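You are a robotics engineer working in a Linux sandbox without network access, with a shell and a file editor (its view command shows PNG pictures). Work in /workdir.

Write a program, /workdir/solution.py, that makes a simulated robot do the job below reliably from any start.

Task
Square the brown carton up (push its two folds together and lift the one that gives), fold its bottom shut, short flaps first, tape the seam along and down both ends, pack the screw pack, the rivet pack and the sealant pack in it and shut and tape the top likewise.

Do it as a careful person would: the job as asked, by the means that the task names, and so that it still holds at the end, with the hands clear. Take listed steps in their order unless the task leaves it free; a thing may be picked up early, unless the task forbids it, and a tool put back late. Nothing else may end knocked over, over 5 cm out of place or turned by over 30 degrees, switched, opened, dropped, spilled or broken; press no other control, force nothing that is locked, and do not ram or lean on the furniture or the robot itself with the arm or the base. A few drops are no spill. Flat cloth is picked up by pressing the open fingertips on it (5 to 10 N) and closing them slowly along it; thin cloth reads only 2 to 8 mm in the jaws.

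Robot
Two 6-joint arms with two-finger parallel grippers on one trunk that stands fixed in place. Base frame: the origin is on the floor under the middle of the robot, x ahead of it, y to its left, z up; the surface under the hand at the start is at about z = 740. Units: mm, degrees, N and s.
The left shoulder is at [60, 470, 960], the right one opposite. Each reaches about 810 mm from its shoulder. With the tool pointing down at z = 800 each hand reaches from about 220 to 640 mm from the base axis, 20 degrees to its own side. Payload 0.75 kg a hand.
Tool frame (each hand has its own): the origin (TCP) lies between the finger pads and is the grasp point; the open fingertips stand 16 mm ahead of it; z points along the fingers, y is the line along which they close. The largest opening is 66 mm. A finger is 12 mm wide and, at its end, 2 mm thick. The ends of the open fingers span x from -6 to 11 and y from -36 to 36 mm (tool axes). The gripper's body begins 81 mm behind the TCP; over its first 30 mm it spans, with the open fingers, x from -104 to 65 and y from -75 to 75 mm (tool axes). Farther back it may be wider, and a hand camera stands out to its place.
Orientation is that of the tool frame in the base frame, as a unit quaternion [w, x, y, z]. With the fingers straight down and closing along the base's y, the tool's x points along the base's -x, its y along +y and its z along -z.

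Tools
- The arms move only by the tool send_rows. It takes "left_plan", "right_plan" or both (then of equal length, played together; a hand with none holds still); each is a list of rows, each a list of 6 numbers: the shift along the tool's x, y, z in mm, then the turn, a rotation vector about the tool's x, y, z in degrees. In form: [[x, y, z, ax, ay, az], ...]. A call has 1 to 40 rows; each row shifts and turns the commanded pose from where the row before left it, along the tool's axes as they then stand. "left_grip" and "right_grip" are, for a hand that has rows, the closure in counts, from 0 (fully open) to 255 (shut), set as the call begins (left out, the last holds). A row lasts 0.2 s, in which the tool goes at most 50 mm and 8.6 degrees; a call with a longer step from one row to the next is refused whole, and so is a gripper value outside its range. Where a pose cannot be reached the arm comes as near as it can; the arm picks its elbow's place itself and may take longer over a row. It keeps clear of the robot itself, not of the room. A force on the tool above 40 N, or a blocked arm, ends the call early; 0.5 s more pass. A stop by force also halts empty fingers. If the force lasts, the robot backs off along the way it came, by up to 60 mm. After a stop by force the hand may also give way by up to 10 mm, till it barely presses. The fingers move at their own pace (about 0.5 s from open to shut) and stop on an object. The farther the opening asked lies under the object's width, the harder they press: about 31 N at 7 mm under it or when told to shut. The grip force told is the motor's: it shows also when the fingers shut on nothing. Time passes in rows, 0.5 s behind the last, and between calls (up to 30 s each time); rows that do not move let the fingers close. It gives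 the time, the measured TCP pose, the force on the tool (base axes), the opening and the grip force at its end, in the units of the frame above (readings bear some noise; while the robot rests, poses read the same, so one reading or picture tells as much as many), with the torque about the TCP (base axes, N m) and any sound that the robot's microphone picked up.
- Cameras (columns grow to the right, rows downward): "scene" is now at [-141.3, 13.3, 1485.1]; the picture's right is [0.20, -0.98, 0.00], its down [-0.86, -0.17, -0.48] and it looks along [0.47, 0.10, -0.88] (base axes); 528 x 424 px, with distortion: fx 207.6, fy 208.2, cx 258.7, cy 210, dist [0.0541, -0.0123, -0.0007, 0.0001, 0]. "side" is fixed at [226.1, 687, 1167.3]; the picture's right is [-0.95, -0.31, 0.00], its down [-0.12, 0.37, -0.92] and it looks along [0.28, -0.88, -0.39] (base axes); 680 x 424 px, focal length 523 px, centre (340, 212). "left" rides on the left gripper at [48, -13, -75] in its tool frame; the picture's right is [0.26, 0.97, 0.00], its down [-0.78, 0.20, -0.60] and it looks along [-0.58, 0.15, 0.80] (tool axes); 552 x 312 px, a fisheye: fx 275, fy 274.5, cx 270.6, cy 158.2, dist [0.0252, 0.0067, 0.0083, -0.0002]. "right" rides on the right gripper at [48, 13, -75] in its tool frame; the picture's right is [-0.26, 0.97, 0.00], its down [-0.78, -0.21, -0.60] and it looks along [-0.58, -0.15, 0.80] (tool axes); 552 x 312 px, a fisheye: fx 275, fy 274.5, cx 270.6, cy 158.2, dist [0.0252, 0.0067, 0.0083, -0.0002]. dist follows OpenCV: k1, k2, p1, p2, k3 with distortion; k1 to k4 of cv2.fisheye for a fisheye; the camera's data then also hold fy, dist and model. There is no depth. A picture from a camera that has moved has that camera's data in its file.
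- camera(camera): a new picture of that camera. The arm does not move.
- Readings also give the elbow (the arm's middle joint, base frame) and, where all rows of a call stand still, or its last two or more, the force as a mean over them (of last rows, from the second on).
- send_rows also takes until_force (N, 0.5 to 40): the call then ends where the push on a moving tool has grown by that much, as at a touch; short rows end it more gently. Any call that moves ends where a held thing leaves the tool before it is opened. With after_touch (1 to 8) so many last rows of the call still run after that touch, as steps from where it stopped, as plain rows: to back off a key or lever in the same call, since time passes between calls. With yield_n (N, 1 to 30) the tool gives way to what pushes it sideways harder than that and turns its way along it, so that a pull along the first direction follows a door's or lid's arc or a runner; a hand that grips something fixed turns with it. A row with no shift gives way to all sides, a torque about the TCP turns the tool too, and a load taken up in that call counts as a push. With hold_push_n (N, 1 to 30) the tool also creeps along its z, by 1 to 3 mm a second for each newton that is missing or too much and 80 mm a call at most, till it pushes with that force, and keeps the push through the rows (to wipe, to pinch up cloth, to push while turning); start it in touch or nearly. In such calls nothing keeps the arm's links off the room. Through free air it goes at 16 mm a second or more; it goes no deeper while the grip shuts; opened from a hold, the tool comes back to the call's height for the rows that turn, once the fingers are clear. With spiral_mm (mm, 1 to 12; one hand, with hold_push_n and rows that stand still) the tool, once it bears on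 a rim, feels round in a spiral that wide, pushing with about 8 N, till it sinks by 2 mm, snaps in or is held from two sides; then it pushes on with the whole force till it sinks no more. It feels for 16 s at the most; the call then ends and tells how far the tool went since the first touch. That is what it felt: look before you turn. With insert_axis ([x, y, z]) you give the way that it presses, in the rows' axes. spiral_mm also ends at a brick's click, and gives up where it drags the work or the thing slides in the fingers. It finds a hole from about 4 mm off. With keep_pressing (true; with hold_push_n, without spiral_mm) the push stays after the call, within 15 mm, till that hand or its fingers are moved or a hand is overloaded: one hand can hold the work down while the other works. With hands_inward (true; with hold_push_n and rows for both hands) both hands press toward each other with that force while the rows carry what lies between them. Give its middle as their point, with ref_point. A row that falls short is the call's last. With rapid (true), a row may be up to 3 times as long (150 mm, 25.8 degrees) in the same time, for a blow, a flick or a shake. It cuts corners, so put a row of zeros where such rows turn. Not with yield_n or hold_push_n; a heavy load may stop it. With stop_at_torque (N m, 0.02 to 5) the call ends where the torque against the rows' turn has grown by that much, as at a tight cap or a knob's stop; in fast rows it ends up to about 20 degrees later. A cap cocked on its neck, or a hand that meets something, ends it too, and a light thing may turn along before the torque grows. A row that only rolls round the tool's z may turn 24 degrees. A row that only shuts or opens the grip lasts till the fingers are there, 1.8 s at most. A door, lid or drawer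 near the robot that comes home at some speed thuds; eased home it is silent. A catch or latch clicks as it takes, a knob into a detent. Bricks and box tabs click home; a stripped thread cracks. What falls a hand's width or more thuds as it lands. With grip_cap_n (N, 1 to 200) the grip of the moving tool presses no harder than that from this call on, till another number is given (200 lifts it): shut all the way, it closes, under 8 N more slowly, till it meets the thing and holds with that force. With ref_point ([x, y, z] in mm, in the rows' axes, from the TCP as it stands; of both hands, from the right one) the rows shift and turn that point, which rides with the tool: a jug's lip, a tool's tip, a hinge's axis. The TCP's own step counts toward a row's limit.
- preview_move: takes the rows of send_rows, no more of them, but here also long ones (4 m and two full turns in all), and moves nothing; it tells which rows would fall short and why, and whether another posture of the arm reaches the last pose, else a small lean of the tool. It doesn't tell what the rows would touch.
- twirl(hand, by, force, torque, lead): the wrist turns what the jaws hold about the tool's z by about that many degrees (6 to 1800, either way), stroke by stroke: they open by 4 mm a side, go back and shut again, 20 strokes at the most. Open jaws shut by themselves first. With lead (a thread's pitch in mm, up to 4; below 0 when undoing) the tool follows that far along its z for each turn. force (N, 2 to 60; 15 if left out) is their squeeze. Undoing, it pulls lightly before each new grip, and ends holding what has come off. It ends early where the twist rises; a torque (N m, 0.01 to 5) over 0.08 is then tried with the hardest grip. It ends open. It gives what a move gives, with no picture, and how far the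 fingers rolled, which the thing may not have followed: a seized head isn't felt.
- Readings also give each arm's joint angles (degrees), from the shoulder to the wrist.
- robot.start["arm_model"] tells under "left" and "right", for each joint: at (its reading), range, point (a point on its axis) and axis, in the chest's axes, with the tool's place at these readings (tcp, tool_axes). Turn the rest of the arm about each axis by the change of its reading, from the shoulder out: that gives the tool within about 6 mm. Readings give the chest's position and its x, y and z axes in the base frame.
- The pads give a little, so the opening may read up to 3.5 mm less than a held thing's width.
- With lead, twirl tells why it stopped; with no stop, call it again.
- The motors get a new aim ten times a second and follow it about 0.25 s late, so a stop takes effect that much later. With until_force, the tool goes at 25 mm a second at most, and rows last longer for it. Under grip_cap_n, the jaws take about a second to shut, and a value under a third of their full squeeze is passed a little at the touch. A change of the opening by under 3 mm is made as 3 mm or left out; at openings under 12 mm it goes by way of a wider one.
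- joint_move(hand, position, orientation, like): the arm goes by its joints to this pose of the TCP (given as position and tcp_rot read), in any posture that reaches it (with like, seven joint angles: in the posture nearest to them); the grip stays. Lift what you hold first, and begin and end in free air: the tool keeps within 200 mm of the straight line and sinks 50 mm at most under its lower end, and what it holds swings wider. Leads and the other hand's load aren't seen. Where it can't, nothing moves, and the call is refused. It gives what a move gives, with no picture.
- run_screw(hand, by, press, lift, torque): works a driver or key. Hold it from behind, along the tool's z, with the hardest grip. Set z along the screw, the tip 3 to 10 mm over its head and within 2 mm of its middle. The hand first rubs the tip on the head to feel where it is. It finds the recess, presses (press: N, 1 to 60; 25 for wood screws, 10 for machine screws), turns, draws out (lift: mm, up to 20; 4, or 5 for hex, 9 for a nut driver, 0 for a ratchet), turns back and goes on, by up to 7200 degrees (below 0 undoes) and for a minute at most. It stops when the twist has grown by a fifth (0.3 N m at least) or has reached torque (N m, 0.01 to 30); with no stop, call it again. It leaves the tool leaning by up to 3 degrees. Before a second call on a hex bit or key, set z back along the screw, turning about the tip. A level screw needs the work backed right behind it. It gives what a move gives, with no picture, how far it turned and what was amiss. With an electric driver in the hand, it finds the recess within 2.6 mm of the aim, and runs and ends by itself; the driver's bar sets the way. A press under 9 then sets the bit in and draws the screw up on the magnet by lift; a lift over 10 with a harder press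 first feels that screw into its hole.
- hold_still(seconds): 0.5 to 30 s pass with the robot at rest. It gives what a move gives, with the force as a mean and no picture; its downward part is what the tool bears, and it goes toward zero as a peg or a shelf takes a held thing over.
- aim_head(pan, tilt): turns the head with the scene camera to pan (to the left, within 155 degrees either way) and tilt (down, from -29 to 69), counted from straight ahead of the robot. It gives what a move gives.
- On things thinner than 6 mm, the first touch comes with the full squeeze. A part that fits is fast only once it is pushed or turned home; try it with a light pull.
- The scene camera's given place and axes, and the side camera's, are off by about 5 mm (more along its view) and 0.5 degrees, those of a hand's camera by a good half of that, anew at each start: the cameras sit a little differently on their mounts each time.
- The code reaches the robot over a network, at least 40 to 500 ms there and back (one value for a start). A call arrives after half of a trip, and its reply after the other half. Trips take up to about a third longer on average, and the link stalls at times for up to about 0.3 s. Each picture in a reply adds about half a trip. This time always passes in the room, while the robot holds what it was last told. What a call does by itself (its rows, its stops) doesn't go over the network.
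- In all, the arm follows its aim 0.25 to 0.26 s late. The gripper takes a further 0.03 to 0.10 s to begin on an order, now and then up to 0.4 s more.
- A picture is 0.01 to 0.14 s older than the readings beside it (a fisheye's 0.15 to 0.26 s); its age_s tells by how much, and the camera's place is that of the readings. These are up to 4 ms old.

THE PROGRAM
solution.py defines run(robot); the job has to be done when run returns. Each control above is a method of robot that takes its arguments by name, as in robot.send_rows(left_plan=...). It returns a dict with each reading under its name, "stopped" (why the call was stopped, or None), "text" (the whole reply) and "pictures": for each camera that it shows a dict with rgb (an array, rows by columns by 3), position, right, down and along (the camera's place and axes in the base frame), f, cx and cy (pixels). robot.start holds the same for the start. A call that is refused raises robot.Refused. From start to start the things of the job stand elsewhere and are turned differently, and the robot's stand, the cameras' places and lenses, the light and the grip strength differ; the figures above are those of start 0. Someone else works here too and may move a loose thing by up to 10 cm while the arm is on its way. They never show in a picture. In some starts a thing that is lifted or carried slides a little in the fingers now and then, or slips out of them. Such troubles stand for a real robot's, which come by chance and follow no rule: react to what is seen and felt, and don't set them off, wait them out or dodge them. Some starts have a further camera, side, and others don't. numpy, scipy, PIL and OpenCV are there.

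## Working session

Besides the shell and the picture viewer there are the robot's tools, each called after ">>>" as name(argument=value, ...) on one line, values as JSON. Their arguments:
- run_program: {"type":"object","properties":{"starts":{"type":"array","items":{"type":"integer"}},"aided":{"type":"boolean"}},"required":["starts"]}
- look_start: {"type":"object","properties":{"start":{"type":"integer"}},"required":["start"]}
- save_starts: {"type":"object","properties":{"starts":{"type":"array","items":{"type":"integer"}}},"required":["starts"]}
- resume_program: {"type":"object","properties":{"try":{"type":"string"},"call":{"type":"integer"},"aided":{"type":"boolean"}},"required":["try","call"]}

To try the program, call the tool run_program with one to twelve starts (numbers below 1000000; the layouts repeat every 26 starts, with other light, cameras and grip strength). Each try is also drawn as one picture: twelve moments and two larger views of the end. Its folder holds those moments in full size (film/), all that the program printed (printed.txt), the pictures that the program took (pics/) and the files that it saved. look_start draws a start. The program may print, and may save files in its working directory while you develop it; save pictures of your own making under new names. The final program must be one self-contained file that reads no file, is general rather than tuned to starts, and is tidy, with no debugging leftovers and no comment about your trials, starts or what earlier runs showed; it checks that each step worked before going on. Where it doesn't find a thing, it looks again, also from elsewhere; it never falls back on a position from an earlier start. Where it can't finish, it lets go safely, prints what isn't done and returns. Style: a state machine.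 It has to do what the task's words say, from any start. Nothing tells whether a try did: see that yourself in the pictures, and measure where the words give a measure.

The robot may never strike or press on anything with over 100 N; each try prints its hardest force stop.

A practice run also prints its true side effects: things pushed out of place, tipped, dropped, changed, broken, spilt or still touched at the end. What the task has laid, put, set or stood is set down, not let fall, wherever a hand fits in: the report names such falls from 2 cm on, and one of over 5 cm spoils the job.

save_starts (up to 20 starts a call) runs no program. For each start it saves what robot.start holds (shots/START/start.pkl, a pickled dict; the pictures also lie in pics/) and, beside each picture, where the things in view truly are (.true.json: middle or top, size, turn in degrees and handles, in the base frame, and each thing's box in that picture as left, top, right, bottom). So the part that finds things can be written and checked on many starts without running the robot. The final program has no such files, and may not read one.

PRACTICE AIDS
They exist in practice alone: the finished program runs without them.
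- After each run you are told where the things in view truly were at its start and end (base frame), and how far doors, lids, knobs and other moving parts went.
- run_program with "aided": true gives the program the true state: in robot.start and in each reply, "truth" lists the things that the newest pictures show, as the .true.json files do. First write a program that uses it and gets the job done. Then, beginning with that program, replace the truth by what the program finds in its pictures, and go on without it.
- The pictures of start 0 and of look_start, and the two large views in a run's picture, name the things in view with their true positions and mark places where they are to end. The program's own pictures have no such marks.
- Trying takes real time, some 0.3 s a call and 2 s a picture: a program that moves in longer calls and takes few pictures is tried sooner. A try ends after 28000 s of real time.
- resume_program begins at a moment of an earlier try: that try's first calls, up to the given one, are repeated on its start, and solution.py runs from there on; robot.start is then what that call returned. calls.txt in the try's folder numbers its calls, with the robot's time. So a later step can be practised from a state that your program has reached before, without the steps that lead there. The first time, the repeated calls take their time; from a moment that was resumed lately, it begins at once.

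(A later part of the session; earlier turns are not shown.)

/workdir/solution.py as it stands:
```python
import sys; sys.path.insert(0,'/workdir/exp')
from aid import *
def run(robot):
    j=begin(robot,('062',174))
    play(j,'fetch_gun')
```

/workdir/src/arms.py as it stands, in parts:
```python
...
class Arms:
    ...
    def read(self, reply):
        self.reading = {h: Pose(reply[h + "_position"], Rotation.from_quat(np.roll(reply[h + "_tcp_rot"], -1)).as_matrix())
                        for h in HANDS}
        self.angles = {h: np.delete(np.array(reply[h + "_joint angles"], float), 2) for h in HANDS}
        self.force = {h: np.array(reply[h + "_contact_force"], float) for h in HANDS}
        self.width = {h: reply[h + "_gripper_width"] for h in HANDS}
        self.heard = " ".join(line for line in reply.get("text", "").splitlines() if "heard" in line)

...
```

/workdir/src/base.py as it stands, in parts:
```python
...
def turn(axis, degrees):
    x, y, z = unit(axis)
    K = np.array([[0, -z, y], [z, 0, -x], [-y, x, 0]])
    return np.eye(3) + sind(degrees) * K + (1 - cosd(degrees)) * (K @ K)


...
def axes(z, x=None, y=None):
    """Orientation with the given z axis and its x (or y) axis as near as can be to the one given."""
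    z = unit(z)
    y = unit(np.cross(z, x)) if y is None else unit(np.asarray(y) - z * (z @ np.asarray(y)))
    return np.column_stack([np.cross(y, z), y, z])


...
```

```bash
cd /workdir && cat src/base.py src/arms.py src/shapes.py
```

```text
import functools
import itertools

import numpy as np
import cv2
from scipy.optimize import least_squares
from scipy.spatial.transform import Rotation

X, Y, Z = np.eye(3)
HANDS = ("left", "right")


def vec(*a):
    return np.array(a, float)


def unit(v):
    v = np.asarray(v, float)
    return v / np.linalg.norm(v)


def turn(axis, degrees):
    x, y, z = unit(axis)
    K = np.array([[0, -z, y], [z, 0, -x], [-y, x, 0]])
    return np.eye(3) + sind(degrees) * K + (1 - cosd(degrees)) * (K @ K)


def rotvec(R):
    return np.degrees(Rotation.from_matrix(R).as_rotvec())


def from_rotvec(w):
    return Rotation.from_rotvec(np.radians(w)).as_matrix()


def wrap(a, period=360.0):
    return (a + period / 2) % period - period / 2


def sind(a):
    return np.sin(np.radians(a))


def cosd(a):
    return np.cos(np.radians(a))


def heading(v):
    return np.degrees(np.arctan2(v[1], v[0]))


def axes(z, x=None, y=None):
    """Orientation with the given z axis and its x (or y) axis as near as can be to the one given."""
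    z = unit(z)
    y = unit(np.cross(z, x)) if y is None else unit(np.asarray(y) - z * (z @ np.asarray(y)))
    return np.column_stack([np.cross(y, z), y, z])


class Pose:
    wrench = np.zeros(6)

    def __init__(self, p=(0, 0, 0), R=None):
        self.p = np.array(p, float)
        self.R = np.eye(3) if R is None else np.array(R, float)

    def __matmul__(self, other):
        if isinstance(other, Pose):
            return Pose(self.p + self.R @ other.p, self.R @ other.R)
        return np.asarray(other, float) @ self.R.T + self.p

    def __add__(self, shift):
        return Pose(self.p + shift, self.R)

    def inv(self):
        return Pose(-self.R.T @ self.p, self.R.T)

    def toward(self, other, share):
        return Pose(self.p + share * (other.p - self.p), self.R @ from_rotvec(share * rotvec(self.R.T @ other.R)))

    def about(self, point, axis, degrees):
        T = turn(axis, degrees)
        return Pose(point + T @ (self.p - point), T @ self.R)

    def back(self, mm):
        return Pose(self.p - mm * self.R[:, 2], self.R)

    def pushing(self, force, point=None):
        """The same pose, with the tool exerting a further force there (at a point; by default at the TCP)."""
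        pose, lever = Pose(self.p, self.R), (np.zeros(3) if point is None else point - self.p) / 1000
        pose.wrench = self.wrench + np.r_[force, np.cross(lever, force)]
        return pose


# ---------------------------------------------------------------- arm geometry

UPPER_ARM, UPPER_BEND, FOREARM, WRIST_TO_TCP = 305.9, 11.31, 300.0, 199.8
JOINT_LOW = vec(-175, -104, 2, -175, -105, -175)
JOINT_HIGH = vec(175, 70, 178, 175, 126, 175)
SHOULDER = {"left": vec(60, 470, 960), "right": vec(60, -470, 960)}
MIRROR = {"left": vec(-1, 1, 1, -1, 1, -1), "right": np.ones(6)}


def arm_points(hand, q):
    """Elbow, wrist and tool pose for six joint angles."""
    q = q * MIRROR[hand]
    R = turn(Z, q[0]) @ turn(Y, q[1])
    elbow = SHOULDER[hand] + R @ turn(Y, UPPER_BEND) @ Z * UPPER_ARM
    R = R @ turn(Y, q[2])
    wrist = elbow + R[:, 2] * FOREARM
    R = R @ turn(Z, q[3]) @ turn(Y, q[4]) @ turn(Z, q[5])
    return elbow, wrist, Pose(wrist + R[:, 2] * WRIST_TO_TCP, R)


def joint_torques(hand, q, wrench):
    """Joint torques (N m) with which the tool exerts a force and a moment about its TCP."""
    elbow, wrist, tool = arm_points(hand, q)
    side, forearm = turn(Z, q[0] * MIRROR[hand][0]) @ Y, unit(wrist - elbow)
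    lines = np.array([Z, side, side, forearm, turn(forearm, q[3] * MIRROR[hand][3]) @ side, tool.R[:, 2]])
    levers = (tool.p - np.array([SHOULDER[hand], SHOULDER[hand], elbow, wrist, wrist, wrist])) / 1000
    return MIRROR[hand] * (lines * (np.cross(levers, wrench[:3]) + wrench[3:])).sum(1)


def postures(hand, pose):
    """Both wrist postures that put the tool at a pose; none if it is out of reach."""
    w = pose.p - pose.R[:, 2] * WRIST_TO_TCP - SHOULDER[hand]
    d = np.linalg.norm(w)
    if not 40 < d < UPPER_ARM + FOREARM:
        return []
    q1 = heading(w)
    at_shoulder = np.degrees(np.arccos((UPPER_ARM ** 2 + d * d - FOREARM ** 2) / (2 * UPPER_ARM * d)))
    at_elbow = np.degrees(np.arccos((d * d - UPPER_ARM ** 2 - FOREARM ** 2) / (2 * UPPER_ARM * FOREARM)))
    q2 = np.degrees(np.arctan2(np.hypot(w[0], w[1]), w[2])) - at_shoulder - UPPER_BEND
    q3 = at_elbow + UPPER_BEND
    M = (turn(Z, q1) @ turn(Y, q2 + q3)).T @ pose.R
    q5 = np.degrees(np.arccos(np.clip(M[2, 2], -1, 1)))
    q4, q6 = heading(M[:, 2]), heading((-M[2, 0], M[2, 1]))
    return [vec(q1, q2, q3, q4, q5, q6) * MIRROR[hand],
            vec(q1, q2, q3, wrap(q4 + 180), -q5, wrap(q6 + 180)) * MIRROR[hand]]
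# ---------------------------------------------------------------- moving the arms

OPEN, SHUT = 66.0, 0.0
PARK = vec(0, -15, 85, 0, 95, 0)
FINGERTIP = vec(3, 0, 16)
STIFFNESS = vec(1.4, 4.2, 3.5, 1.15, 2.6, 0.5)      # N m for each degree that a joint gives way
FRICTION = vec(0.25, 0.9, 0.55, 0.25, 0.3, 0.5)     # degrees by which a joint trails its command
MOST_TRIM = vec(4, 2, 2, 3, 2, 3)


class Trouble(Exception):
    """A step cannot be done as planned."""


def tip_at(point, R):
    """Tool pose that puts the middle between the fingertips at a point."""
    return Pose(np.asarray(point, float) - R @ FINGERTIP, R)


class Arms:
    """Moves the tools to true poses: the joints' zero errors, friction and give are made up for in the commands."""

    def __init__(self, robot):
        self.robot = robot
        self.zero, self.give, self.drift = ({h: np.zeros(6) for h in HANDS} for _ in range(3))
        self.friction = {h: FRICTION for h in HANDS}
        self.read(robot.start)
        self.command, self.goal, self.unsettled = dict(self.reading), {h: self.joints(h) for h in HANDS}, set(HANDS)

    def read(self, reply):
        self.reading = {h: Pose(reply[h + "_position"], Rotation.from_quat(np.roll(reply[h + "_tcp_rot"], -1)).as_matrix())
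                        for h in HANDS}
        self.angles = {h: np.delete(np.array(reply[h + "_joint angles"], float), 2) for h in HANDS}
        self.force = {h: np.array(reply[h + "_contact_force"], float) for h in HANDS}
        self.width = {h: reply[h + "_gripper_width"] for h in HANDS}
        self.heard = " ".join(line for line in reply.get("text", "").splitlines() if "heard" in line)

    def joints(self, hand):
        """The true joint angles."""
        q = self.angles[hand]
        options = postures(hand, self.reading[hand]) or [q]
        return min((q + wrap(o - q) for o in options), key=lambda o: np.abs(o - q).sum()) + self.zero[hand]

    def at(self, hand):
        return arm_points(hand, self.joints(hand))[2]

    def aim(self, hand):
        return arm_points(hand, self.goal[hand])[2]

    def solve(self, hand, pose, near, margin=2.0):
        """The joint angles within their ranges that reach a pose and are nearest to `near`; None if there are none."""
        options = [wrap(q - self.zero[hand]) for q in postures(hand, pose)]
        options = [q + self.zero[hand] for q in options if (q > JOINT_LOW + margin).all() and (q < JOINT_HIGH - margin).all()]
        return min(options, key=lambda q: np.abs(q - near).sum(), default=None)

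    def posture(self, hand, pose, near=PARK):
        q = self.solve(hand, pose, near)
        if q is None:
            raise Trouble(f"the {hand} hand cannot get to {pose.p.round()}")
        return q

    def leg(self, now, goals, step, swing):
        """Joint angles, row by row, that take the hands to their next waypoints together.

        A pose is approached along a straight line, a set of joint angles by turning the joints evenly."""
        count = 1
        while True:
            rows, worst = {}, 0.0
            for h, goal in goals.items():
                rows[h], q = [], now[h]
                begin = before = arm_points(h, q)[2]
                for share in np.arange(1, count + 1) / count:
                    if isinstance(goal, Pose):
                        pose = begin.toward(goal, share)
                        after = self.solve(h, pose, q)
                        if after is None or count > 60 and np.abs(after - q).max() > 60:
                            raise Trouble(f"the {h} hand cannot get to {goal.p.round()}")
                    else:
                        after = now[h] + share * (goal - now[h])
                        pose = arm_points(h, after)[2]
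                    worst = max(worst, np.linalg.norm(pose.p - before.p) / step, np.abs(after - q).max() / 15,
                                np.linalg.norm(rotvec(before.R.T @ pose.R)) / swing)
                    rows[h].append(after)
                    q, before = after, pose
            if worst <= 1.02:
                return rows
            count = int(np.ceil(count * worst))

    def plan(self, paths, step, swing, trim):
        """The poses to command, row by row, for the hands' waypoints; and the goal, give and drift at their end."""
        now, give, drift = ({h: state[h] for h in paths} for state in (self.goal, self.give, self.drift))
        lines = {h: [self.command[h]] for h in paths}
        for k in range(max(map(len, paths.values()), default=0)):
            goals = {h: path[min(k, len(path) - 1)] for h, path in paths.items()}
            for h, rows in self.leg(now, goals, step, swing).items():
                wanted = joint_torques(h, rows[-1], getattr(goals[h], "wrench", Pose.wrench)) / STIFFNESS + trim.get(h, 0)
                for share, q in zip(np.arange(1, len(rows) + 1) / len(rows), rows):
                    now[h], drift[h] = q, np.clip(drift[h] + (q - now[h]), -1, 1)
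                    q = q + give[h] + share * (wanted - give[h]) + drift[h] * self.friction[h] - self.zero[h]
                    q[2] = max(q[2], UPPER_BEND + 6)
                    lines[h].append(arm_points(h, np.clip(q, JOINT_LOW + 0.5, JOINT_HIGH - 0.5))[2])
                give[h] = wanted
        return lines, (now, give, drift)

    def move(self, step=35.0, swing=7.0, grip=None, wait=0, options=None, trim=None, **paths):
        """Sends the hands along their waypoints; `grip` gives openings in mm. False if the move was cut short."""
        lines, ends = self.plan({h: p if isinstance(p, list) else [p] for h, p in paths.items()}, step, swing, trim or {})
        rows = {h: [] for h in {*paths, *(grip or {})}}
        for k in range(max(map(len, lines.values()), default=1) - 1):
            steps = {h: lines[h][k].inv() @ lines[h][k + 1] if h in lines else Pose() for h in rows}
            count = 1 + int(max(max(np.linalg.norm(s.p) / min(2 * step + 5, 49), np.linalg.norm(rotvec(s.R)) / 8.5) for s in steps.values()))
            for h, whole in steps.items():
                parts = [Pose().toward(whole, i / count).inv() @ Pose().toward(whole, (i + 1) / count) for i in range(count)]
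                rows[h] += [[*part.p.tolist(), *rotvec(part.R).tolist()] for part in parts]
        rows = {h: r + [[0.0] * 6] * max(wait, not r) for h, r in rows.items()}
        arguments = {**(options or {}), **{h + "_grip": int(round(255 * (1 - w / OPEN))) for h, w in (grip or {}).items()}}
        heard = ""
        for first in range(0, max(map(len, rows.values())), 40):
            reply = self.robot.send_rows(**arguments, **{h + "_plan": r[first:first + 40] for h, r in rows.items()})
            self.read(reply)
            self.heard = heard = heard + self.heard
            if reply["stopped"] or "out of reach" in reply["text"]:
                for h in HANDS:
                    if h in rows or h in str(reply["stopped"]):
                        self.command[h], self.goal[h], self.give[h] = self.reading[h], self.joints(h), np.zeros(6)
                self.unsettled = set(HANDS)
                return False
        for state, end in zip((self.goal, self.give, self.drift, self.command), (*ends, {h: line[-1] for h, line in lines.items()})):
            state.update(end)
        return True

    def go(self, *limits, **more):
        if not self.move(*limits, **more):
            raise Trouble("an arm was stopped on its way")

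    def steer(self, **paths):
        """Takes the hands through close waypoints, one call each: by what they have fallen short is added to the next command."""
        trim = {h: np.zeros(6) for h in paths}
        for k in range(max(map(len, paths.values()))):
            trim = {h: np.clip(t + self.goal[h] - self.joints(h), -MOST_TRIM, MOST_TRIM) for h, t in trim.items()}
            if not self.move(step=12, swing=5, trim=trim, **{h: path[min(k, len(path) - 1)] for h, path in paths.items()}):
                return False
        return True

    def settle(self, *hands):
        """In free air: comes up to the present aim from both sides, to learn the friction and what a stop has left in the command."""
        aims, errors = {h: self.goal[h] for h in hands if h in self.unsettled}, []
        for side in (1, -1) if aims else ():
            self.move(step=20, swing=4, **{h: [q + side * vec(2, -3, 3, 3, 3, 3), q] for h, q in aims.items()})
            errors.append({h: self.joints(h) - q for h, q in aims.items()})
        for h, q in aims.items():
            commanded = q + self.drift[h] * self.friction[h] - self.zero[h]
            self.command[h] = arm_points(h, commanded + (errors[0][h] + errors[1][h]) / 2)[2]
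            self.friction[h] = np.clip(self.friction[h] + 0.35 * self.drift[h] * (errors[0][h] - errors[1][h]), 0, 2 * FRICTION)
            self.unsettled.discard(h)
# ---------------------------------------------------------------- shapes of things

BENCH, TABLE = 740.0, 833.0             # heights of the work bench and of the robot's own table
BOARD, FLAP = 3.6, 86.0
END, SIDE, RIM = 121.8, 86.8, 46.8      # from the carton's middle to its end walls, long walls and short flaps' creases
LEFT, RIGHT, NEAR, FAR = range(4)
PACKS = {"screw pack": vec(50, 26, 20), "rivet pack": vec(35, 24, 18), "sealant pack": vec(67.5, 20, 17)}
GUN = "tape gun"
CORNERS = np.array(list(itertools.product((-1, 1), repeat=3)), float)


def on_bench(x, y, yaw):
    return Pose((x, y, BENCH), turn(Z, yaw))


def yaw_of(pose):
    return heading(pose.R[:, 0])


class Block:
    """A box, given by the pose of its middle and its half sizes."""

    def __init__(self, pose, half):
        self.pose, self.half = pose, np.asarray(half, float)

    def corners(self):
        return self.pose @ (CORNERS * self.half)

    def footprint(self):
        """Points all over its middle plane."""
        x, y = np.meshgrid(*(np.linspace(-h, h, 2 + int(h / 10)) for h in self.half[:2]))
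        return self.pose @ np.stack([x.ravel(), y.ravel(), 0 * x.ravel()], 1)

    def distance(self, points):
        d = np.abs((points - self.pose.p) @ self.pose.R) - self.half
        return (np.linalg.norm(np.maximum(d, 0), axis=-1) + np.minimum(d.max(-1), 0)).min()


ROBOT_TABLE = Block(Pose((-300, 0, TABLE - 100)), (500, 900, 100))


def clearance(points, blocks):
    return min((block.distance(points) for block in blocks), default=np.inf)


def pack_block(name, pose):
    return Block(pose + PACKS[name][2] * Z, PACKS[name])


def flat_block(pose):
    return Block(pose @ Pose((86, 0, 10)), (208, 137, 10))


def gun_blocks(pose):
    return [Block(pose @ Pose(middle), half) for middle, half in
            (((37, 9, 0), (50, 52, 29)), ((-85, -18, 0), (70, 12, 29)), ((115, -35, 0), (40, 30, 29)))]


@functools.cache
def hand_points(opening):
    """Points on the surface of a gripper, in its tool frame."""
    g = opening / 2
    parts = [[(16, -2, 10, s * g, s * (g + 2)), (-21, -14, 17, s * (g + 4), s * (g + 16)), (-72, -24, 26, s * (g + 8), s * (g + 36))]
             for s in (-1, 1)]
    parts += [[(-77, -30, 30, -62, 62), (-98, -32, 32, -62, 62)], [(-70, 36, 62, -24, 24), (-95, 36, 65, -24, 24)],
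              [(-96, -104, -65, -21, 21), (-136, -110, -36, -21, 21)], [(-98, -36, 22, -25, 25), (-160, -28, 28, -28, 28), (-220, -28, 28, -28, 28)]]
    slices = [np.add(a, f * np.subtract(b, a)) for part in parts for a, b in zip(part, part[1:]) for f in np.linspace(0, 1, 4)]
    return np.array([(x, y, z) for z, x0, x1, y0, y1 in slices for x in np.linspace(x0, x1, 3) for y in np.linspace(y0, y1, 2 + int(abs(y1 - y0) / 40))])


def arm_balls(hand, q, opening):
    """Centres and radii of balls that cover an arm."""
    elbow, wrist, tool = arm_points(hand, q)
    links = [*np.linspace(SHOULDER[hand] - 110 * Z, SHOULDER[hand], 4), *np.linspace(SHOULDER[hand], elbow, 10), *np.linspace(elbow, wrist, 10), tool.back(150).p]
    return [(p, 50) for p in links] + [(p, 14) for p in tool @ hand_points(round(opening))]


class Carton:
    """The opened carton. Its frame lies amid the walls: x along the long ones, y across them, z toward the `upper` flaps.

    `corner` is the angle between the near and the left wall. Flaps are listed left, right, near, far; 90 is shut."""

    def __init__(self, place, lying=0, corner=90.0, upper=(0, 0, 0, 0), lower=0.0):
        self.place, self.lying, self.corner, self.upper, self.lower = place, lying, corner, np.array(upper, float), lower

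    def but(self, **changes):
        return Carton(**{**vars(self), **changes})

    def pose(self):
        if self.lying:
            return self.place @ Pose((0, 0, BOARD + (SIDE - BOARD / 2) * sind(self.corner)), turn(X, 90))
        return self.place + (RIM + BOARD + max(FLAP * cosd(self.lower), BOARD / 2)) * Z

    def top(self):
        return self.pose() + RIM * Z

    def panels(self):
        """The four walls, each followed by its upper and its lower flap."""
        pose, across, panels = self.pose(), vec(cosd(self.corner), sind(self.corner), 0), []
        for k, (middle, along) in enumerate(((-120 * X, across), (120 * X, -across), (-85 * across, -X), (85 * across, X))):
            out, length, crease = np.cross(Z, along), (85, 120)[k // 2], RIM + BOARD * (k // 2)
            wall = pose @ Pose(middle + out * BOARD / 2, np.column_stack([along, out, Z]))
            panels.append(Block(wall, (length + BOARD / 2, BOARD / 2, crease)))
            for s, angle in ((1, self.upper[k]), (-1, self.lower)):
                flap = wall @ Pose((0, 0, s * crease), turn(X, s * angle)) @ Pose((0, 0, s * FLAP / 2))
                panels.append(Block(flap, (length - 3, BOARD / 2, FLAP / 2)))
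        return panels
```

```bash
cd /workdir && cat src/flaps.py src/senses.py src/fit.py exp/dev.py last.sh
```

```text
# ---------------------------------------------------------------- tool poses
# Frames of the carton have x along the seam to the right, y away from the robot and z up; `top` lies amid its upper opening.
# The left hand works the left short flap and the near long one, the right hand the other two.

OWN_SIDE = {"left": -1, "right": 1}
ROLLER, ROLLER_RADIUS = vec(141.5, -51, 0), 12.5      # these points are in the tape gun's frame
GUN_HANDLE, GUN_BALANCE, GUN_WEIGHT = vec(-43, -17.9, -2), vec(20, 0, 0), 4.5
PAD_TWIST = 12.0                                      # degrees that the gun turns between the pads for each N m


def slanted(hand, tilt, camera_side=-X):
    """A tool that points down and leans out over its own end of the carton."""
    return axes((-OWN_SIDE[hand] * sind(tilt), 0, -cosd(tilt)), x=camera_side)


def touching(frame, point, R, force=(0, 0, 0)):
    """Tool pose with the fingertips exerting a force at a point, all given in a frame."""
    return (frame @ tip_at(point, R)).pushing(frame.R @ force, frame @ point)


def on_pack(pack, pitch=0, lean=0, roll=0):
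    """The jaws close across a pack; the tool is pitched along it, and leans across it where that is the only way to reach."""
    R = turn(X, lean) @ turn(Y, pitch) @ turn(Z, roll) @ axes(-Z, x=X)
    return pack @ Pose(22 * Z - R @ (3, 0, 9), R)


def on_flat(point, force=(0, 0, 0)):
    """The right hand's fingertips on a point of the flat carton, the tool leaning toward its shoulder."""
    out = (point - SHOULDER["right"]) * (1, 1, 0)
    tilt = np.interp(np.linalg.norm(out), (480, 720), (5, 45))
    return touching(Pose(), point, axes(sind(tilt) * unit(out) - cosd(tilt) * Z, x=-out), force)


def on_left_fold(flat, gap=0.0, height=0.0, tilt=13, force=(0, 0, 0)):
    return touching(flat, vec(-END - 3 - gap, 0, 7 * sind(tilt) + height), slanted("left", tilt), force)


def on_right_fold(flat, corner, tilt, force=0.0, gap=0.0):
    """The sides of the right hand's fingers bear on the fold that rises, pushing along the carton's diagonal."""
    fold, R = vec(END, 0, 4) + (np.interp(corner, (20, 80), (168, 175)) + gap) * vec(cosd(corner), 0, sind(corner)), slanted("right", tilt, X)
    contact = vec(np.interp(corner, (20, 60), (-5, -7)), 0, np.interp(corner, (20, 60), (9, 0)))
    return (flat @ Pose(fold - R @ contact, R)).pushing(-force * flat.R @ vec(cosd(corner / 2), 0, sind(corner / 2)))


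def pinching(carton, hand):
    """A hand holds its long flap from above."""
    s, (x, height, tilt) = OWN_SIDE[hand], dict(left=(-60, 80, 44), right=(25, 36, 10))[hand]
    point = s * vec(85 * cosd(carton.corner), 85 * sind(carton.corner) + BOARD / 2, 0) + (x, 0, RIM + height)
    return carton.pose() @ Pose(point, slanted(hand, tilt, s * X))


def on_short_flap(top, hand, angle, y=0.0, tilt=None, gap=4.0, force=0.0):
    s = OWN_SIDE[hand]
    along, inward = vec(-s * sind(angle), 0, cosd(angle)), vec(-s * cosd(angle), 0, -sind(angle))
    point = vec(s * END, y, 0) + np.interp(angle, (30, 80), (70, 55)) * along - gap * inward
    return touching(top, point, slanted(hand, tilt or 48 - angle / 6), force * inward)


def on_long_flap(top, hand, angle, spread=0.0, gap=6.0, force=0.0):
    """With the fingers spread, only the outer one bears on the flap."""
    s = OWN_SIDE[hand]
    along, inward = vec(0, -s * sind(angle), cosd(angle)), vec(0, -s * cosd(angle), -sind(angle))
    point = vec(s * 80, s * (SIDE - spread / 2), BOARD) + np.interp(angle, (20, 80), (66, 54)) * along - gap * inward
    return touching(top, point, slanted(hand, 35), force * inward)


def forking(top, hand, angle, force=0.0):
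    """The jaws lie on both faces of the long flap, and the inner finger bears on the short flap."""
    s = OWN_SIDE[hand]
    point = vec(s * (END - 45 * sind(angle)), s * SIDE, 7 + 45 * cosd(angle))
    return touching(top, point, slanted(hand, 50), -force * Z)


def on_far_corner(top, height=0.0, force=0.0):
    """The left hand lies low behind the seam and holds the shut carton down."""
    return touching(top, vec(-95, 58, 12.4 + height), turn(Z, -34) @ slanted("left", 70), -force * Z)


def on_end_wall(place, hand, y, z, roll, gap=0.0, force=0.0):
    s = OWN_SIDE[hand]
    R = turn(Y, -5 * s) @ turn(X, roll) @ axes(-s * X, x=-Z)
    return touching(place, vec(s * (END + 3 + gap), y, z), R, -s * force * X)


def holding_gun(gun, droop=0.0):
    return gun @ Pose(GUN_HANDLE, axes((sind(droop), 0, -cosd(droop)), x=X)).back(9)


def carrying_gun(gun, droop=0.0):
    return holding_gun(gun, droop).pushing(GUN_WEIGHT * Z, gun @ GUN_BALANCE)


def rolling(top, x, z, lean, push=(0, 0)):
    """The gun's roller lies across the seam at x, z over the shut flaps and pushes along x and z; its handle leans to the left."""
    R, roller = top.R @ axes(-Y, x=(sind(lean), 0, -cosd(lean))), top @ (x, 0, z + 1.5 * BOARD)
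    gun, force = Pose(roller - R @ ROLLER, R), top.R @ (push[0], 0, push[1])
    handle, balance = gun @ GUN_HANDLE, gun @ GUN_BALANCE
    torque = (np.cross(roller - handle, force) + np.cross(balance - handle, GUN_WEIGHT * Z)) @ R[:, 2] / 1000
    return holding_gun(gun).about(handle, R[:, 2], PAD_TWIST * torque).pushing(GUN_WEIGHT * Z, balance).pushing(force, roller)
# ---------------------------------------------------------------- knowing where things are

def in_clear_view(pixels):
    """Which pixels of a hand camera's picture lie beside the fingers."""
    u, v = pixels[..., 0], pixels[..., 1]
    return (np.abs(u - 275) < 265) & (v > 8) & (v < 304) & ((v < 80) | (np.abs(u - 272) < 60 + 0.2 * v))


class Senses:
    def __init__(self, robot):
        self.robot = robot
        self.arms = Arms(robot)
        self.mount, self.scene_error = dict(MOUNT), np.zeros(6)
        self.flat, self.carton, self.things = None, None, {}

    def look(self, camera):
        arms, view = self.arms, View(self.robot.camera(camera=camera)["pictures"][camera])
        if camera == "scene":
            view.pose = nudge(view.pose, self.scene_error)
            view.hide(ball for h in HANDS for ball in arm_balls(h, arms.joints(h), arms.width[h]))
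        else:
            view.pose = arms.at(camera) @ self.mount[camera]
            view.hidden[:] = ~in_clear_view(np.dstack(np.indices(view.hidden.shape)[::-1]))
        return view

    def park(self, *hands):
        self.arms.move(step=42, **{h: PARK for h in hands})
        self.arms.settle(*hands)

    def survey(self):
        self.robot.aim_head(pan=-20, tilt=50)
        self.park(*HANDS)
        self.flat = search_flat(self.look("scene"))
        return self.calibrate

    def see_flat(self):
        self.flat = search_flat(self.look("scene"))
        return self.flat

    def see(self, *names):
        """Finds packs or the gun, wherever they lie."""
        view = self.look("scene")
        for name in names:
            places = [on_bench(440, -580, 0) + 29 * Z] if name == GUN else [on_bench(420, 100, 0), Pose((60, 0, TABLE))]
            pose, share = max((find_thing(view, name, place, 200 if place.p[0] > 200 else 130, range(-90, 90, 12)) for place in places), key=lambda found: found[1])
            if share < 0.6:
                raise Trouble(f"the {name} is not to be seen")
            self.things[name] = pose

    def see_closely(self, name, hand):
        """Whether a thing still lies under the hand that is about to take it."""
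        pose, share = find_thing(self.look(hand), name, self.things[name], 40, range(-12, 13, 6))
        if share > 0.5:
            self.things[name] = pose
        return share > 0.5

    def see_carton(self, corners=(0,), **expected):
        view, guess = self.look("scene"), self.carton.but(**expected)
        for reach, yaws in ((40, (-4, 0, 4)), (130, range(-24, 25, 6))):
            carton, share = find_carton(view, guess, reach, yaws, corners)
            if share > 0.65:
                self.carton = carton
                return carton
        raise Trouble("the carton is not as it should be")

    def viewpoints(self, hand):
        """Joint angles from which a hand's camera sees the flat carton, each as unlike the ones before as can be."""
        view, middle = View(self.robot.start["pictures"][hand]), self.flat @ FLAT_MIDDLE
        found, random = [], np.random.default_rng(0)
        for *eye, roll, nod in random.uniform((220, -560, 1020, 0, 4), (520, 160, 1180, 360, 18), (1500, 5)):
            tool = Pose(eye, axes(middle - eye, x=turn(Z, roll) @ X)) @ MOUNT[hand].inv()
            tool = tool.about(vec(*eye), tool.R[:, 1], -nod)
            q = self.arms.solve(hand, tool, PARK, margin=12)
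            if q is None or q[4] < 25 or abs(q[3]) > 70 or abs(q[5]) > 120 or tool.p[0] > 520:
                continue
            view.pose = tool @ MOUNT[hand]
            seen = in_clear_view(view.project(self.flat @ FLAT_TOP.points)).mean()
            found.append((np.linalg.norm(middle - eye) / 600 - seen, q))
        found, chosen = [q for _, q in sorted(found, key=lambda f: f[0])[:60]], []
        while found and len(chosen) < 9:
            chosen.append(max(found, key=lambda q: min((np.abs((q - c) * (2, 1, 1, 1, 1, 0.5)).sum() for c in chosen), default=0)))
        return sorted(chosen[:6], key=lambda q: q[5]) + chosen[6:]

    def calibrate(self):
        fit = Calibration(self.look("scene"), self.flat)
        for hand in HANDS:
            for q in self.viewpoints(hand):
                self.arms.move(step=45, **{hand: q})
                fit.add(hand, self.arms.joints(hand), self.look(hand))
                if sum(shot[0] == hand for shot in fit.shots) == 6:
                    break
            self.park(hand)
        log(np.array(fit.solve()), fit.zero, fit.flat.p)
        self.arms.zero, self.mount, self.scene_error, self.flat = fit.zero, fit.mount, fit.scene_error, fit.flat
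        return self.clear_bench
# ---------------------------------------------------------------- fitting solid things to pictures

def silhouette(view, solids):
    """How many of some convex solids, each given by its corners, cover each pixel; two at the most."""
    blank = np.zeros(view.light.shape, np.uint8)
    hulls = [cv2.convexHull((16 * view.project(corners)).astype(np.int32)) for corners in solids]
    return np.minimum(sum(cv2.fillConvexPoly(blank.copy(), hull, 1, shift=4) for hull in hulls), 2)


class Fit:
    """Fits a thing to the pixels of its colour. `solids` gives its convex parts for the numbers x, y, yaw and maybe more."""

    def __init__(self, view, colour, solids):
        self.view, self.colour, self.solids = view, colour.astype(np.float32), solids

    def slide(self, numbers, reach):
        """The best place within some millimetres for the silhouette as it is, and its score."""
        view, solids = self.view, self.solids(*numbers)
        cover, middle = silhouette(view, solids), np.concatenate(solids).mean(0)
        around = cv2.distanceTransform((cover == 0).astype(np.uint8), cv2.DIST_L2, 3) < 20 * view.scale(middle)
        (u, v, w, h), r = cv2.boundingRect(around.astype(np.uint8)), int(reach * view.scale(middle))
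        if not w:
            return 0.0, numbers
        evidence = np.pad((self.colour - 0.4) * (1 - view.hidden), r)[v:v + h + 2 * r, u:u + w + 2 * r]
        pattern = np.where(cover > 0, cover, -1.5 * around)[v:v + h, u:u + w].astype(np.float32)
        _, score, _, corner = cv2.minMaxLoc(cv2.matchTemplate(evidence, pattern, cv2.TM_CCORR))
        shift = view.at_height(view.project(middle) + corner - r, middle[2]) - middle
        return score, np.r_[numbers[:2] + shift[:2], numbers[2:]]

    def search(self, guesses, reach):
        rough = sorted((self.slide(vec(*guess), reach) for guess in guesses), key=lambda found: -found[0])
        return max((self.slide(numbers, 15) for _, numbers in rough[:20]), key=lambda found: found[0])[1]

    def rim(self, numbers):
        """Unhidden points of the silhouette's rim, as weights of the solids' corners, with their pixels and outward normals."""
        view, solids = self.view, self.solids(*numbers)
        corners, first, weights, normals = np.concatenate(solids), 0, [], []
        pixels, one = view.project(corners), np.eye(len(corners))
        for solid in solids:
            hull = first + cv2.convexHull(pixels[first:first + len(solid)].astype(np.float32), returnPoints=False).ravel()
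            for a, b in zip(hull, np.roll(hull, -1)):
                du, dv = pixels[b] - pixels[a]
                count = int(np.hypot(du, dv) / 2.5)
                weights += [one[a] + (k + 0.5) / count * (one[b] - one[a]) for k in range(count)]
                normals += [unit((dv, -du)) for _ in range(count)]
            first += len(solid)
        weights, normals = np.array(weights), np.array(normals)
        pixels = view.project(weights @ corners)
        covered = sample(silhouette(view, solids), pixels + (1.5 + 3 * view.scale(corners[0])) * normals) > 0
        free = ~covered & (sample(view.hidden, pixels + 2 * normals, 1) + sample(view.hidden, pixels - 2 * normals, 1) < 0.5)
        return weights[free], pixels[free], normals[free]

    def refine(self, numbers, spread):
        """The numbers with which the rim lies on the colour's border, and the share of the rim that then does."""
        view, start, share = self.view, numbers, 0.0
        near = 1 + view.scale(self.solids(*numbers)[0][0])
        for reach in near * vec(5, 3, 2, 2):
            weights, pixels, normals = self.rim(numbers)
            if len(pixels) < 10:
                return numbers, 0.0
            scan = Scan(pixels, normals, reach)
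            at_border = ramp(np.maximum(scan(self.colour, -2), scan(self.colour, -3.5)) - scan(self.colour, 2.5), 0.1, 0.5)
            step = np.linalg.norm(scan(view.hues, 0.75) - scan(view.hues, -0.75), axis=2)
            i, found, normals = scan.best(np.sqrt(step) * at_border * (scan(view.hidden, 2) < 0.5), 0.25)
            errors = lambda n: ((view.project(weights[i] @ np.concatenate(self.solids(*n))) - found) * normals).sum(1)
            numbers = least_squares(lambda n: np.r_[errors(n) * 3 / reach, (n - start) / spread], numbers, loss="cauchy", x_scale=spread, max_nfev=8).x
            share = (np.abs(errors(numbers)) < near).sum() / len(pixels)
        return numbers, share


def colour_of(name, view, place):
    """How much each pixel has the colour of a pack or of the gun's red parts, judged against what lies around a place."""
    def around(image, percent):
        return np.percentile(np.r_[0, (values := view.ground_map(image * (1 - view.hidden), place, (160, 160), 5))[values != 0]], percent)

    if name == GUN:
        return ramp(view.red - view.yellow, 0.3, 0.6)
    if name == "rivet pack":
        return ramp(view.yellow - 1.5 * view.red, 0.15, 0.5) * ramp(view.red, -0.05, 0.05)
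    if name == "screw pack":
        return ramp(around(view.brown, 50) - view.brown, 0.12, 0.35) * ramp(view.light, 0.15, 0.3)
    white = view.light * (np.abs(view.brown) < 0.22)
    dim, bright = around(white, (50, 98))
    return ramp(white, 0.8 * dim + 0.2 * bright, 0.45 * dim + 0.55 * bright)


def coloured_parts(name, pose):
    if name == GUN:
        return [pose @ Block(Pose((-90, -18, -1)), (63, 9, 13)).corners(), pose @ [(37 + 37 * cosd(a), 9 + 37 * sind(a), 26) for a in range(0, 360, 30)]]
    corners = pack_block(name, pose).corners()
    return [corners, corners[1::2]]


def find_thing(view, name, guess, reach, yaws):
    """Pose of a pack or the gun near a guess, on the same level, and how well it fits."""
    level = lambda x, y, yaw: Pose((x, y, guess.p[2]), turn(Z, yaw))
    fit = Fit(view, colour_of(name, view, guess), lambda *numbers: coloured_parts(name, level(*numbers)))
    numbers = vec(*guess.p[:2], yaw_of(guess))
    for far in (reach, 20):
        numbers = fit.search([(*numbers[:2], yaw_of(guess) + yaw) for yaw in yaws], far)
    numbers, share = fit.refine(numbers, vec(20, 20, 10))
    return level(*numbers), share


def find_carton(view, guess, reach, yaws=(0,), corners=(0,)):
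    """The carton near a guess, with its flaps as in that, and how well it fits."""
    shape = lambda x, y, yaw, corner=guess.corner: guess.but(place=on_bench(x, y, yaw), corner=corner)
    fit = Fit(view, view.card, lambda *numbers: [panel.corners() for panel in shape(*numbers).panels()])
    count = 3 + (len(corners) > 1)
    numbers = fit.search([(*guess.place.p[:2], yaw_of(guess.place) + yaw, guess.corner + corner)[:count] for yaw in yaws for corner in corners], reach)
    numbers, share = fit.refine(numbers, vec(20, 20, 8, 10)[:count])
    return shape(*numbers), share
# loads the sources into one namespace
import sys, pickle, json, os, glob
ORDER=open('/workdir/src/ORDER').read().split()
for _n in ORDER: exec(compile(open(f'/workdir/src/{_n}.py').read(),f'/workdir/src/{_n}.py','exec'))
np.set_printoptions(precision=1,suppress=True,linewidth=200)
def log(*a):
    with open('log.txt','a') as f: print(*a,file=f)
def short(n): return ''.join('K' if w=='back' else w[0] for w in n.split())
class Proxy:
    """counts and logs the calls, keeps pictures with the calibrated state"""
    def __init__(s,robot): s.r=robot; s.start=robot.start; s.Refused=robot.Refused; s.n=0; s.job=None; s.seen={}; s.quiet=False; s.ex=[]; s.clock=0
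    def __getattr__(s,name):
        def call(**kw):
            r=getattr(s.r,name)(**kw); s.n+=1; j=s.job
            if name=='camera':
                c=kw['camera']; p=r['pictures'][c]; T=r.get('truth') or []
                T={t['name'].replace('brown carton ',''):t for t in (T['things'] if isinstance(T,dict) else T)}; s.seen.update(T)
                cv2.imwrite(f'p{s.n:03d}_{c}.png',np.asarray(p['rgb'])[:,:,::-1])
                pickle.dump(dict(pic=p,truth=T,cam=c,at={h:j.arms.at(h) for h in HANDS},q={h:j.arms.joints(h) for h in HANDS},w=j.arms.width,state=state(j)[0]),open(f'p{s.n:03d}_{c}.pkl','wb'))
            elif name=='send_rows':
                s.seen={}; s.clock=r['clock']
                s.ex+=[l.replace('the force on the tool ','').split('; the comm')[0].replace('approached as far as the arm can','').replace(' (1 is at the shoulder)','').replace('(the readings are from after the stop)','') for l in r['text'].split('\n') if not l.startswith(('clock','left_','right_','chest','head','left joints','right joints','stops so far'))]
            return r
        return call
def ints(v): return '['+' '.join(str(int(round(x))) for x in v)+']'
_move=Arms.move
def _logged(a,*p,**k):
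    P=a.robot; P.ex=[]; ok=_move(a,*p,**k); o=f"#{P.n} t{P.clock:.0f}"
    for h in HANDS:
        if h in k or h in (k.get('grip') or {}):
            T,G=a.at(h),a.aim(h); o+=f" {h[0].upper()}{ints(T.p)} e{ints(T.p-G.p)} a{np.linalg.norm(rotvec(G.R.T@T.R)):.0f} F{ints(a.force[h])} w{a.width[h]:.0f}"
            if ok: open('joints2.txt','a').write(json.dumps([h,P.n,a.goal[h].tolist(),a.joints(h).tolist(),a.give[h].tolist(),a.drift[h].tolist(),a.force[h].tolist()])+'\n')
    if any(P.ex) or not P.quiet: log(o,*P.ex)
    return ok
Arms.move=_logged
def state(j): return {k:v for k,v in j.__dict__.items() if k not in('robot','arms')},{k:v for k,v in j.arms.__dict__.items() if k in('zero','command','angles','goal','give','drift','unsettled','friction')}
def begin(robot,resume=None):
    P=Proxy(robot); j=Job(P); P.job=j
    if resume:
        P.n,(a,b)=pickle.load(open(glob.glob(f'/workdir/runs/{resume[0]}*/ck_{resume[1]}.pkl')[0],'rb')); j.__dict__.update(a); j.arms.__dict__.update(b)
        if 'goal' not in b:
            for h in HANDS: j.arms.goal[h]=min(postures(h,b['command'][h]),key=lambda q:np.abs(q-b.get('angles',j.arms.angles)[h]).sum())+b['zero'][h]
    return j
def mark(j,name=''):
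    j.arms.read(j.robot.hold_still(seconds=0.5)); pickle.dump((j.robot.n,state(j)),open(f'ck_{j.robot.n}.pkl','wb')); log('== checkpoint',j.robot.n,name)
def peek(j,*cams):
    for c in dict.fromkeys(c if c in j.robot.start['pictures'] else 'scene' for c in cams): j.robot.camera(camera=c)
    tell(j)
def tell(j):
    o=f'   truth@{j.robot.n}:'
    for n,t in sorted(j.robot.seen.items()):
        if 'now' in t and (abs(t['now'])>2.5 and short(n)!='Kw'): o+=f" {short(n)}={t['now']:.0f}"
        elif n in('brown carton','red tape gun'): o+=f" [{n.split()[-1]} {' '.join(str(int(x)) for x in t['centre'])} y{t['yaw']:.0f} t{t['tilt']:.0f}]"
    log(o)
def load(f):
    d=pickle.load(open(f,'rb')); v=View(d['pic']); c=d['cam']; s=d['state']
    if c=='scene': v.pose=nudge(v.pose,s['scene_error'])
    elif c!='side': v.pose=d['at'][c]@s['mount'][c]
    if c=='scene':
        for h in HANDS: v.hide(arm_balls(h,d['q'][h],d['w'][h]))
    elif c!='side': v.hidden[:]=~in_clear_view(np.indices(v.hidden.shape)[::-1].transpose(1,2,0))
    return v,d
def aim_cam(j,hand,eye,at,nod=8,near=None):
    best=None
    for roll in range(0,360,10):
        T=Pose(eye,axes(vec(*at)-eye,x=turn(Z,roll)@X))@MOUNT[hand].inv(); T=T.about(vec(*eye),T.R[:,1],-nod)
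        q=j.arms.solve(hand,T,PARK,margin=8)
        if q is None or q[4]<15: continue
        c=np.abs(q-PARK).sum()-T.p[2]
        if best is None or c<best[0]: best=(c,q)
    return best[1]
def true_box(j,cam='scene'):
    "frame of the standing carton from the truth: centre on the bench, x along the seam to the right; and the wall angle"
    peek(j,cam); S=j.robot.seen; f=vec(*S['brown carton']['centre'])-3*X; yaw=S['brown carton']['yaw']
    th=next((S[k]['now'] for k in('left wall','right wall') if k in S),90)
    return on_bench(*f[:2],yaw)@Pose((0,86.8,0)),th

def true_top(j,cam='scene'):
    "frame of the upper opening from the truth (standing carton, either end up)"
    peek(j,cam); S=j.robot.seen; c={k:vec(*S[n]['centre']) for k,n in dict(f='brown carton',K='back wall',l='left wall',r='right wall').items() if n in S}
    m=(c['f']+c['K'])/2 if 'K' in c and 'f' in c else (c['l']+c['r'])/2
    yaw=wrap(S['brown carton']['yaw']+80,180)-80
    return on_bench(*(m+getattr(j,'off',-3*X))[:2],yaw)+(183.2 if m[2]>830 else 99)*Z
#!/bin/bash
# show the log of the newest run and make a montage of its pictures: last.sh cols scale [glob]
cd $(ls -d /workdir/runs/*/ | sort | tail -1); pwd; cut -c1-${W:-230} log.txt
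python3 -c "import cv2,numpy;cv2.imwrite(\"/workdir/v/a.png\",numpy.zeros((8,8,3),numpy.uint8))"; [ -n "$1" ] && /workdir/mont.py /workdir/v/a.png $1 $2 $4 ${3:-p[0-9]*.png}
```

```bash
cd /workdir && python3 - <<'E'
import re
p='src/flaps.py'; s=open(p).read()
s=s.replace("R = turn(Y, -5 * s) @ turn(X, roll) @ axes(-s * X, x=-Z)","R = turn(Z, -max(s, 0) * (2 + gap / 4)) @ turn(Y, -5 * s) @ turn(X, roll) @ axes(-s * X, x=-Z)")
open(p,'w').write(s)
E
timeout 200 ./dry.py -v 2>&1 | tail -n +22 | cut -c1-170 | head -70
```

```text
t70 r [ 362 71 1024] [ 79 43 70 81 -72 -127] |J5|>71
t72 r [ 346 94 1027] [ 80 45 65 83 -72 -119] |J5|>72
t79 l [ 374 466 1182] [ -1 -16 85 3 93 -1] |J5|>71
t82 r [ 346 92 1070] [ 80 42 63 85 -71 -101] |J5|>71
t86 r [ 422 -322 1204] [ 35 -29 129 66 -27 -64] |J5|>27
t95 r [ 411 -599 1014] [-21 3 95 1 81 145] |J5|>2
t101 r [ 405 -598 772] [-21 25 117 1 39 145] |J5|>39
t102 r [ 405 -598 772] [-21 25 117 1 39 145] |J5|>39
t108 r [ 374 -468 1182] [ -0 -16 84 1 94 -0] |J5|>44
t116 l [416 64 931] [ 35 30 115 -49 -62 72] |J5|>2 r [ 481 -364 928] [-13 34 108 -96 -90 85] |J5|>2
t118 l [434 4 896] [ 40 41 102 -43 -58 70] |J5|>58 r [ 476 -302 890] [ -4 44 97 -101 -94 84] |J5|>90
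t120 l [417 -25 903] [ 43 42 99 -43 -57 71] |J5|>57 r [ 459 -261 890] [ 2 45 96 -101 -95 85] |J5|>94
t126 l [340 -19 888] [ 54 38 115 -21 -61 -35] |J5|>51 r [ 390 -269 875] [ 1 40 110 -105 -94 -16] |J5|>94
t129 l [329 61 929] [ 47 24 132 -27 -65 -34] |J5|>61 r [ 420 -362 924] [ -15 29 120 -100 -91 -14] |J5|>91
t133 l [367 68 916] [ 41 28 127 -33 -65 104] |J5|>65 r [ 458 -352 911] [-12 35 111 -98 -91 125] |J5|>91
t135 l [383 10 875] [ 47 40 113 -28 -62 103] |J5|>62 r [ 444 -293 871] [ -3 44 102 -103 -94 124] |J5|>91
t137 l [375 -13 884] [ 49 40 110 -27 -61 103] |J5|>61 r [ 426 -256 870] [ 3 45 100 -103 -95 125] |J5|>94
t143 l [346 -22 835] [ 53 48 110 -20 -67 7] |J5|>57 r [ 394 -270 817] [ 1 50 106 -105 -92 24] |J5|>92
t146 l [333 61 872] [ 47 35 129 -25 -73 6] |J5|>67 r [ 423 -362 865] [ -15 39 117 -100 -90 23] |J5|>90
t153 l [ 372 464 1182] [ -1 -16 85 4 94 -2] |J5|>1 r [ 374 -467 1182] [ -0 -16 84 1 94 -0] |J5|>2
t160 r [ 73 -89 926] [ 94 10 105 -12 67 -81] |J5|>67
t160 r [ 73 -89 916] [ 94 10 106 -12 65 -80] |J5|>65
t161 r [ 73 -90 901] [ 94 12 107 -13 63 -80] |J5|>63
t162 r [ 74 -87 895] [ 94 12 108 -13 61 -79] |J5|>61
t164 r [ 74 -87 865] [ 94 15 110 -14 56 -77] |J5|>56
t165 r [ 74 -87 865] [ 94 15 110 -14 56 -77] |J5|>56
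t166 r [ 72 -85 940] [ 94 8 104 -12 67 -81] |J5|>59
t168 r [ 149 -200 1034] [ 79 -16 113 -11 80 -99] |J5|>69
t176 r [433 -92 998] [ 45 19 80 2 57 119] |J5|>57
t180 r [430 -98 792] [ 45 35 97 2 26 117] |J5|>26
t181 r [432 -94 786] [ 45 36 96 2 24 117] |J5|>24
t182 r [432 -94 786] [ 45 36 96 2 24 117] |J5|>24
t185 r [ 432 -94 1010] [ 45 17 80 2 58 119] |J5|>27
t188 r [ 373 -470 1177] [ -0 -16 85 1 94 -0] |J5|>61
t194 r [ 72 5 929] [ 95 26 80 -16 75 -81] |J5|>75
t195 r [ 73 3 916] [ 95 27 81 -16 74 -80] |J5|>74
t196 r [ 73 1 899] [ 95 28 83 -16 72 -79] |J5|>72
t197 r [ 74 3 894] [ 95 28 84 -16 70 -78] |J5|>70
t198 !! right table 15 lowest 848
t198 r [ 74 3 864] [ 95 30 86 -17 65 -77] |J5|>65
t199 r [ 74 3 864] [ 95 30 86 -17 65 -77] |J5|>65
t201 r [ 72 4 940] [ 95 25 80 -16 76 -81] |J5|>68
t203 r [ 149 -201 1034] [ 82 -17 114 -15 80 -95] |J5|>74
t206 r [ 456 -186 995] [ 45 19 80 -24 72 -50] |J5|>72
t210 r [ 450 -191 790] [ 45 35 97 -34 45 -33] |J5|>45
t211 r [ 452 -187 783] [ 45 36 96 -35 43 -31] |J5|>43
t212 r [ 452 -187 783] [ 45 36 96 -35 43 -31] |J5|>43
t215 r [ 454 -187 1006] [ 45 17 80 -24 73 -51] |J5|>46
t219 r [ 373 -469 1177] [ -0 -16 85 1 94 1] |J5|>74
t225 r [ 77 94 931] [ 84 49 38 13 93 -95] |J5|>93
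t226 r [ 77 92 917] [ 84 49 41 13 91 -96] |J5|>91
t226 r [ 77 92 902] [ 84 49 44 13 88 -96] |J5|>88
t228 r [ 79 93 897] [ 84 48 46 13 86 -97] |J5|>86
t229 r [ 79 93 867] [ 84 49 50 13 82 -98] |J5|>82
t230 r [ 79 93 867] [ 84 49 50 13 82 -98] |J5|>82
t231 r [ 77 94 940] [ 84 48 38 13 93 -95] |J5|>85
t234 r [ 150 -200 1035] [ 64 -12 108 12 88 -117] |J5|>81
t242 r [ 393 -150 993] [ 45 37 50 -2 113 119] |J5|>88
t246 r [ 389 -153 790] [ 45 47 71 -2 81 120] |J5|>81
t247 r [ 391 -149 782] [ 45 48 71 -2 80 120] |J5|>80
t248 r [ 391 -149 782] [ 45 48 71 -2 80 120] |J5|>80
t251 r [ 392 -151 1004] [ 45 36 50 -2 113 118] |J5|>83
t254 r [ 374 -469 1178] [ -0 -16 85 1 94 -0] |J5|>94
t258 l [372 37 968] [ 47 13 104 51 25 -65] |J5|>25 r [ 462 -325 962] [-0 21 93 47 84 64] |J5|>84
t261 l [388 -9 923] [ 50 25 96 56 21 -68] |J5|>20 r [ 450 -279 919] [ 6 23 99 51 74 61] |J5|>74
t266 l [398 -70 836] [ 54 47 65 18 40 -29] |J5|>21 r [ 430 -224 831] [ 20 28 102 39 54 73] |J5|>54
t270 l [303 -21 896] [ 61 22 108 88 8 -94] |J5|>8 r [ 536 -260 885] [ 7 42 73 51 79 66] |J5|>57
t273 l [318 -73 850] [ 62 35 95 80 7 -86] |J5|>7 r [ 518 -211 842] [13 45 77 54 71 64] |J5|>71
t274 l [318 -73 850] [ 62 35 95 80 7 -86] |J5|>7 r [ 518 -211 842] [13 45 77 54 71 64] |J5|>71
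t278 l [335 -74 846] [ 49 47 84 94 50 -65] |J5|>11 r [ 509 -217 843] [ 12 35 109 101 53 -20] |J5|>51
```

```bash
cd /workdir && grep -n "def on_end_wall" -A4 src/flaps.py && timeout 200 ./dry.py 2>&1 | cut -c1-170 | tail -20; ls runs | tail -3
```

```text
79:def on_end_wall(place, hand, y, z, roll, gap=0.0, force=0.0):
80-    s = OWN_SIDE[hand]
81-    R = turn(Z, -max(s, 0) * (2 + gap / 4)) @ turn(Y, -5 * s) @ turn(X, roll) @ axes(-s * X, x=-Z)
82-    return touching(place, vec(s * (END + 3 + gap), y, z), R, -s * force * X)
83-
t198 !! right table 15 lowest 848
dry ok, time 414
061_start75
062_start75
063_start75
```

>>> resume_program(try="062_start75", call=174, aided=true)

```text
start 75: the program ran to its end; ended at 801 s after 204 calls; force stops 0; side effects: none; picture: runs/064_start75/film.png
truly, at the start (base frame, mm): brown carton middle [426.0, -145.0, 742.0], turned -90.0 degrees; screw pack middle [327.0, 110.0, 760.0], turned -103.0 degrees; brown carton inside top [382.0, -145.0, 828.0], turned -90.0 degrees; rivet pack middle [467.0, 156.0, 758.0], turned -95.0 degrees; sealant pack middle [556.0, 111.0, 757.0], turned -10.0 degrees; brown carton left wall middle [426.0, -110.0, 749.0], turned to 2.0 degrees (shut 90.0, open 0.0); brown carton left bottom flap middle [336.0, -110.0, 749.0], turned to 0.0 degrees (shut 90.0, open 0.0); brown carton front bottom flap middle [333.0, -145.0, 742.0], turned to 0.0 degrees (shut 90.0, open 0.0); brown carton back wall middle [427.0, -315.0, 752.0], turned to 178.0 degrees (shut 90.0, open 0.0); brown carton back bottom flap middle [334.0, -315.0, 752.0], turned to 0.0 degrees (shut 90.0, open 0.0); brown carton left top flap middle [516.0, -109.0, 749.0], turned to 0.0 degrees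 (shut 90.0, open 0.0); brown carton front top flap middle [520.0, -144.0, 742.0], turned to 0.0 degrees (shut 90.0, open 0.0); brown carton right bottom flap middle [338.0, -350.0, 745.0], turned to -0.0 degrees (shut 90.0, open 0.0); brown carton right wall middle [428.0, -350.0, 745.0], turned to 2.0 degrees (shut 90.0, open 0.0); brown carton back top flap middle [521.0, -314.0, 752.0], turned to 0.0 degrees (shut 90.0, open 0.0); brown carton right top flap middle [517.0, -349.0, 745.0], turned to -0.0 degrees (shut 90.0, open 0.0)
truly, at the end (base frame, mm): brown carton middle [500.0, -126.0, 792.0], turned -77.0 degrees; screw pack middle [448.0, -94.0, 767.0], turned 17.0 degrees; rivet pack middle [467.0, -199.0, 765.0], turned 14.0 degrees; sealant pack middle [382.0, -134.0, 764.0], turned -169.0 degrees; brown carton right top flap middle [433.0, -223.0, 839.0], turned to 90.0 degrees (shut 90.0, open 0.0); red tape gun middle [468.0, -563.0, 769.0], turned 15.0 degrees; brown carton right wall middle [443.0, -265.0, 792.0], turned to 89.6 degrees (shut 90.0, open 0.0)
truly, parts that move: brown carton left wall turns from 90 (shut) to 0 (open) degrees: 2 at the start, 2 to 89.8 on the way, 89.6 at the end; brown carton left bottom flap turns from 90 (shut) to 0 (open) degrees: 0 at the start, 0 to 90 on the way, 89.7 at the end; brown carton front bottom flap turns from 90 (shut) to 0 (open) degrees: 0 at the start, 0 to 90.3 on the way, 90 at the end; brown carton back wall turns from 90 (shut) to 0 (open) degrees: 178 at the start, 90.2 to 178 on the way, 90.4 at the end; brown carton back bottom flap turns from 90 (shut) to 0 (open) degrees: 0 at the start, 0 to 90.3 on the way, 90 at the end; brown carton left top flap turns from 90 (shut) to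 0 (open) degrees: 0 at the start, -0.4 to 107.5 on the way, 90 at the end; brown carton front top flap turns from 90 (shut) to 0 (open) degrees: 0 at the start, 0 to 90.3 on the way, 90.3 at the end; brown carton right bottom flap turns from 90 (shut) to 0 (open) degrees: -0 at the start, -0 to 90 on the way, 89.7 at the end
```

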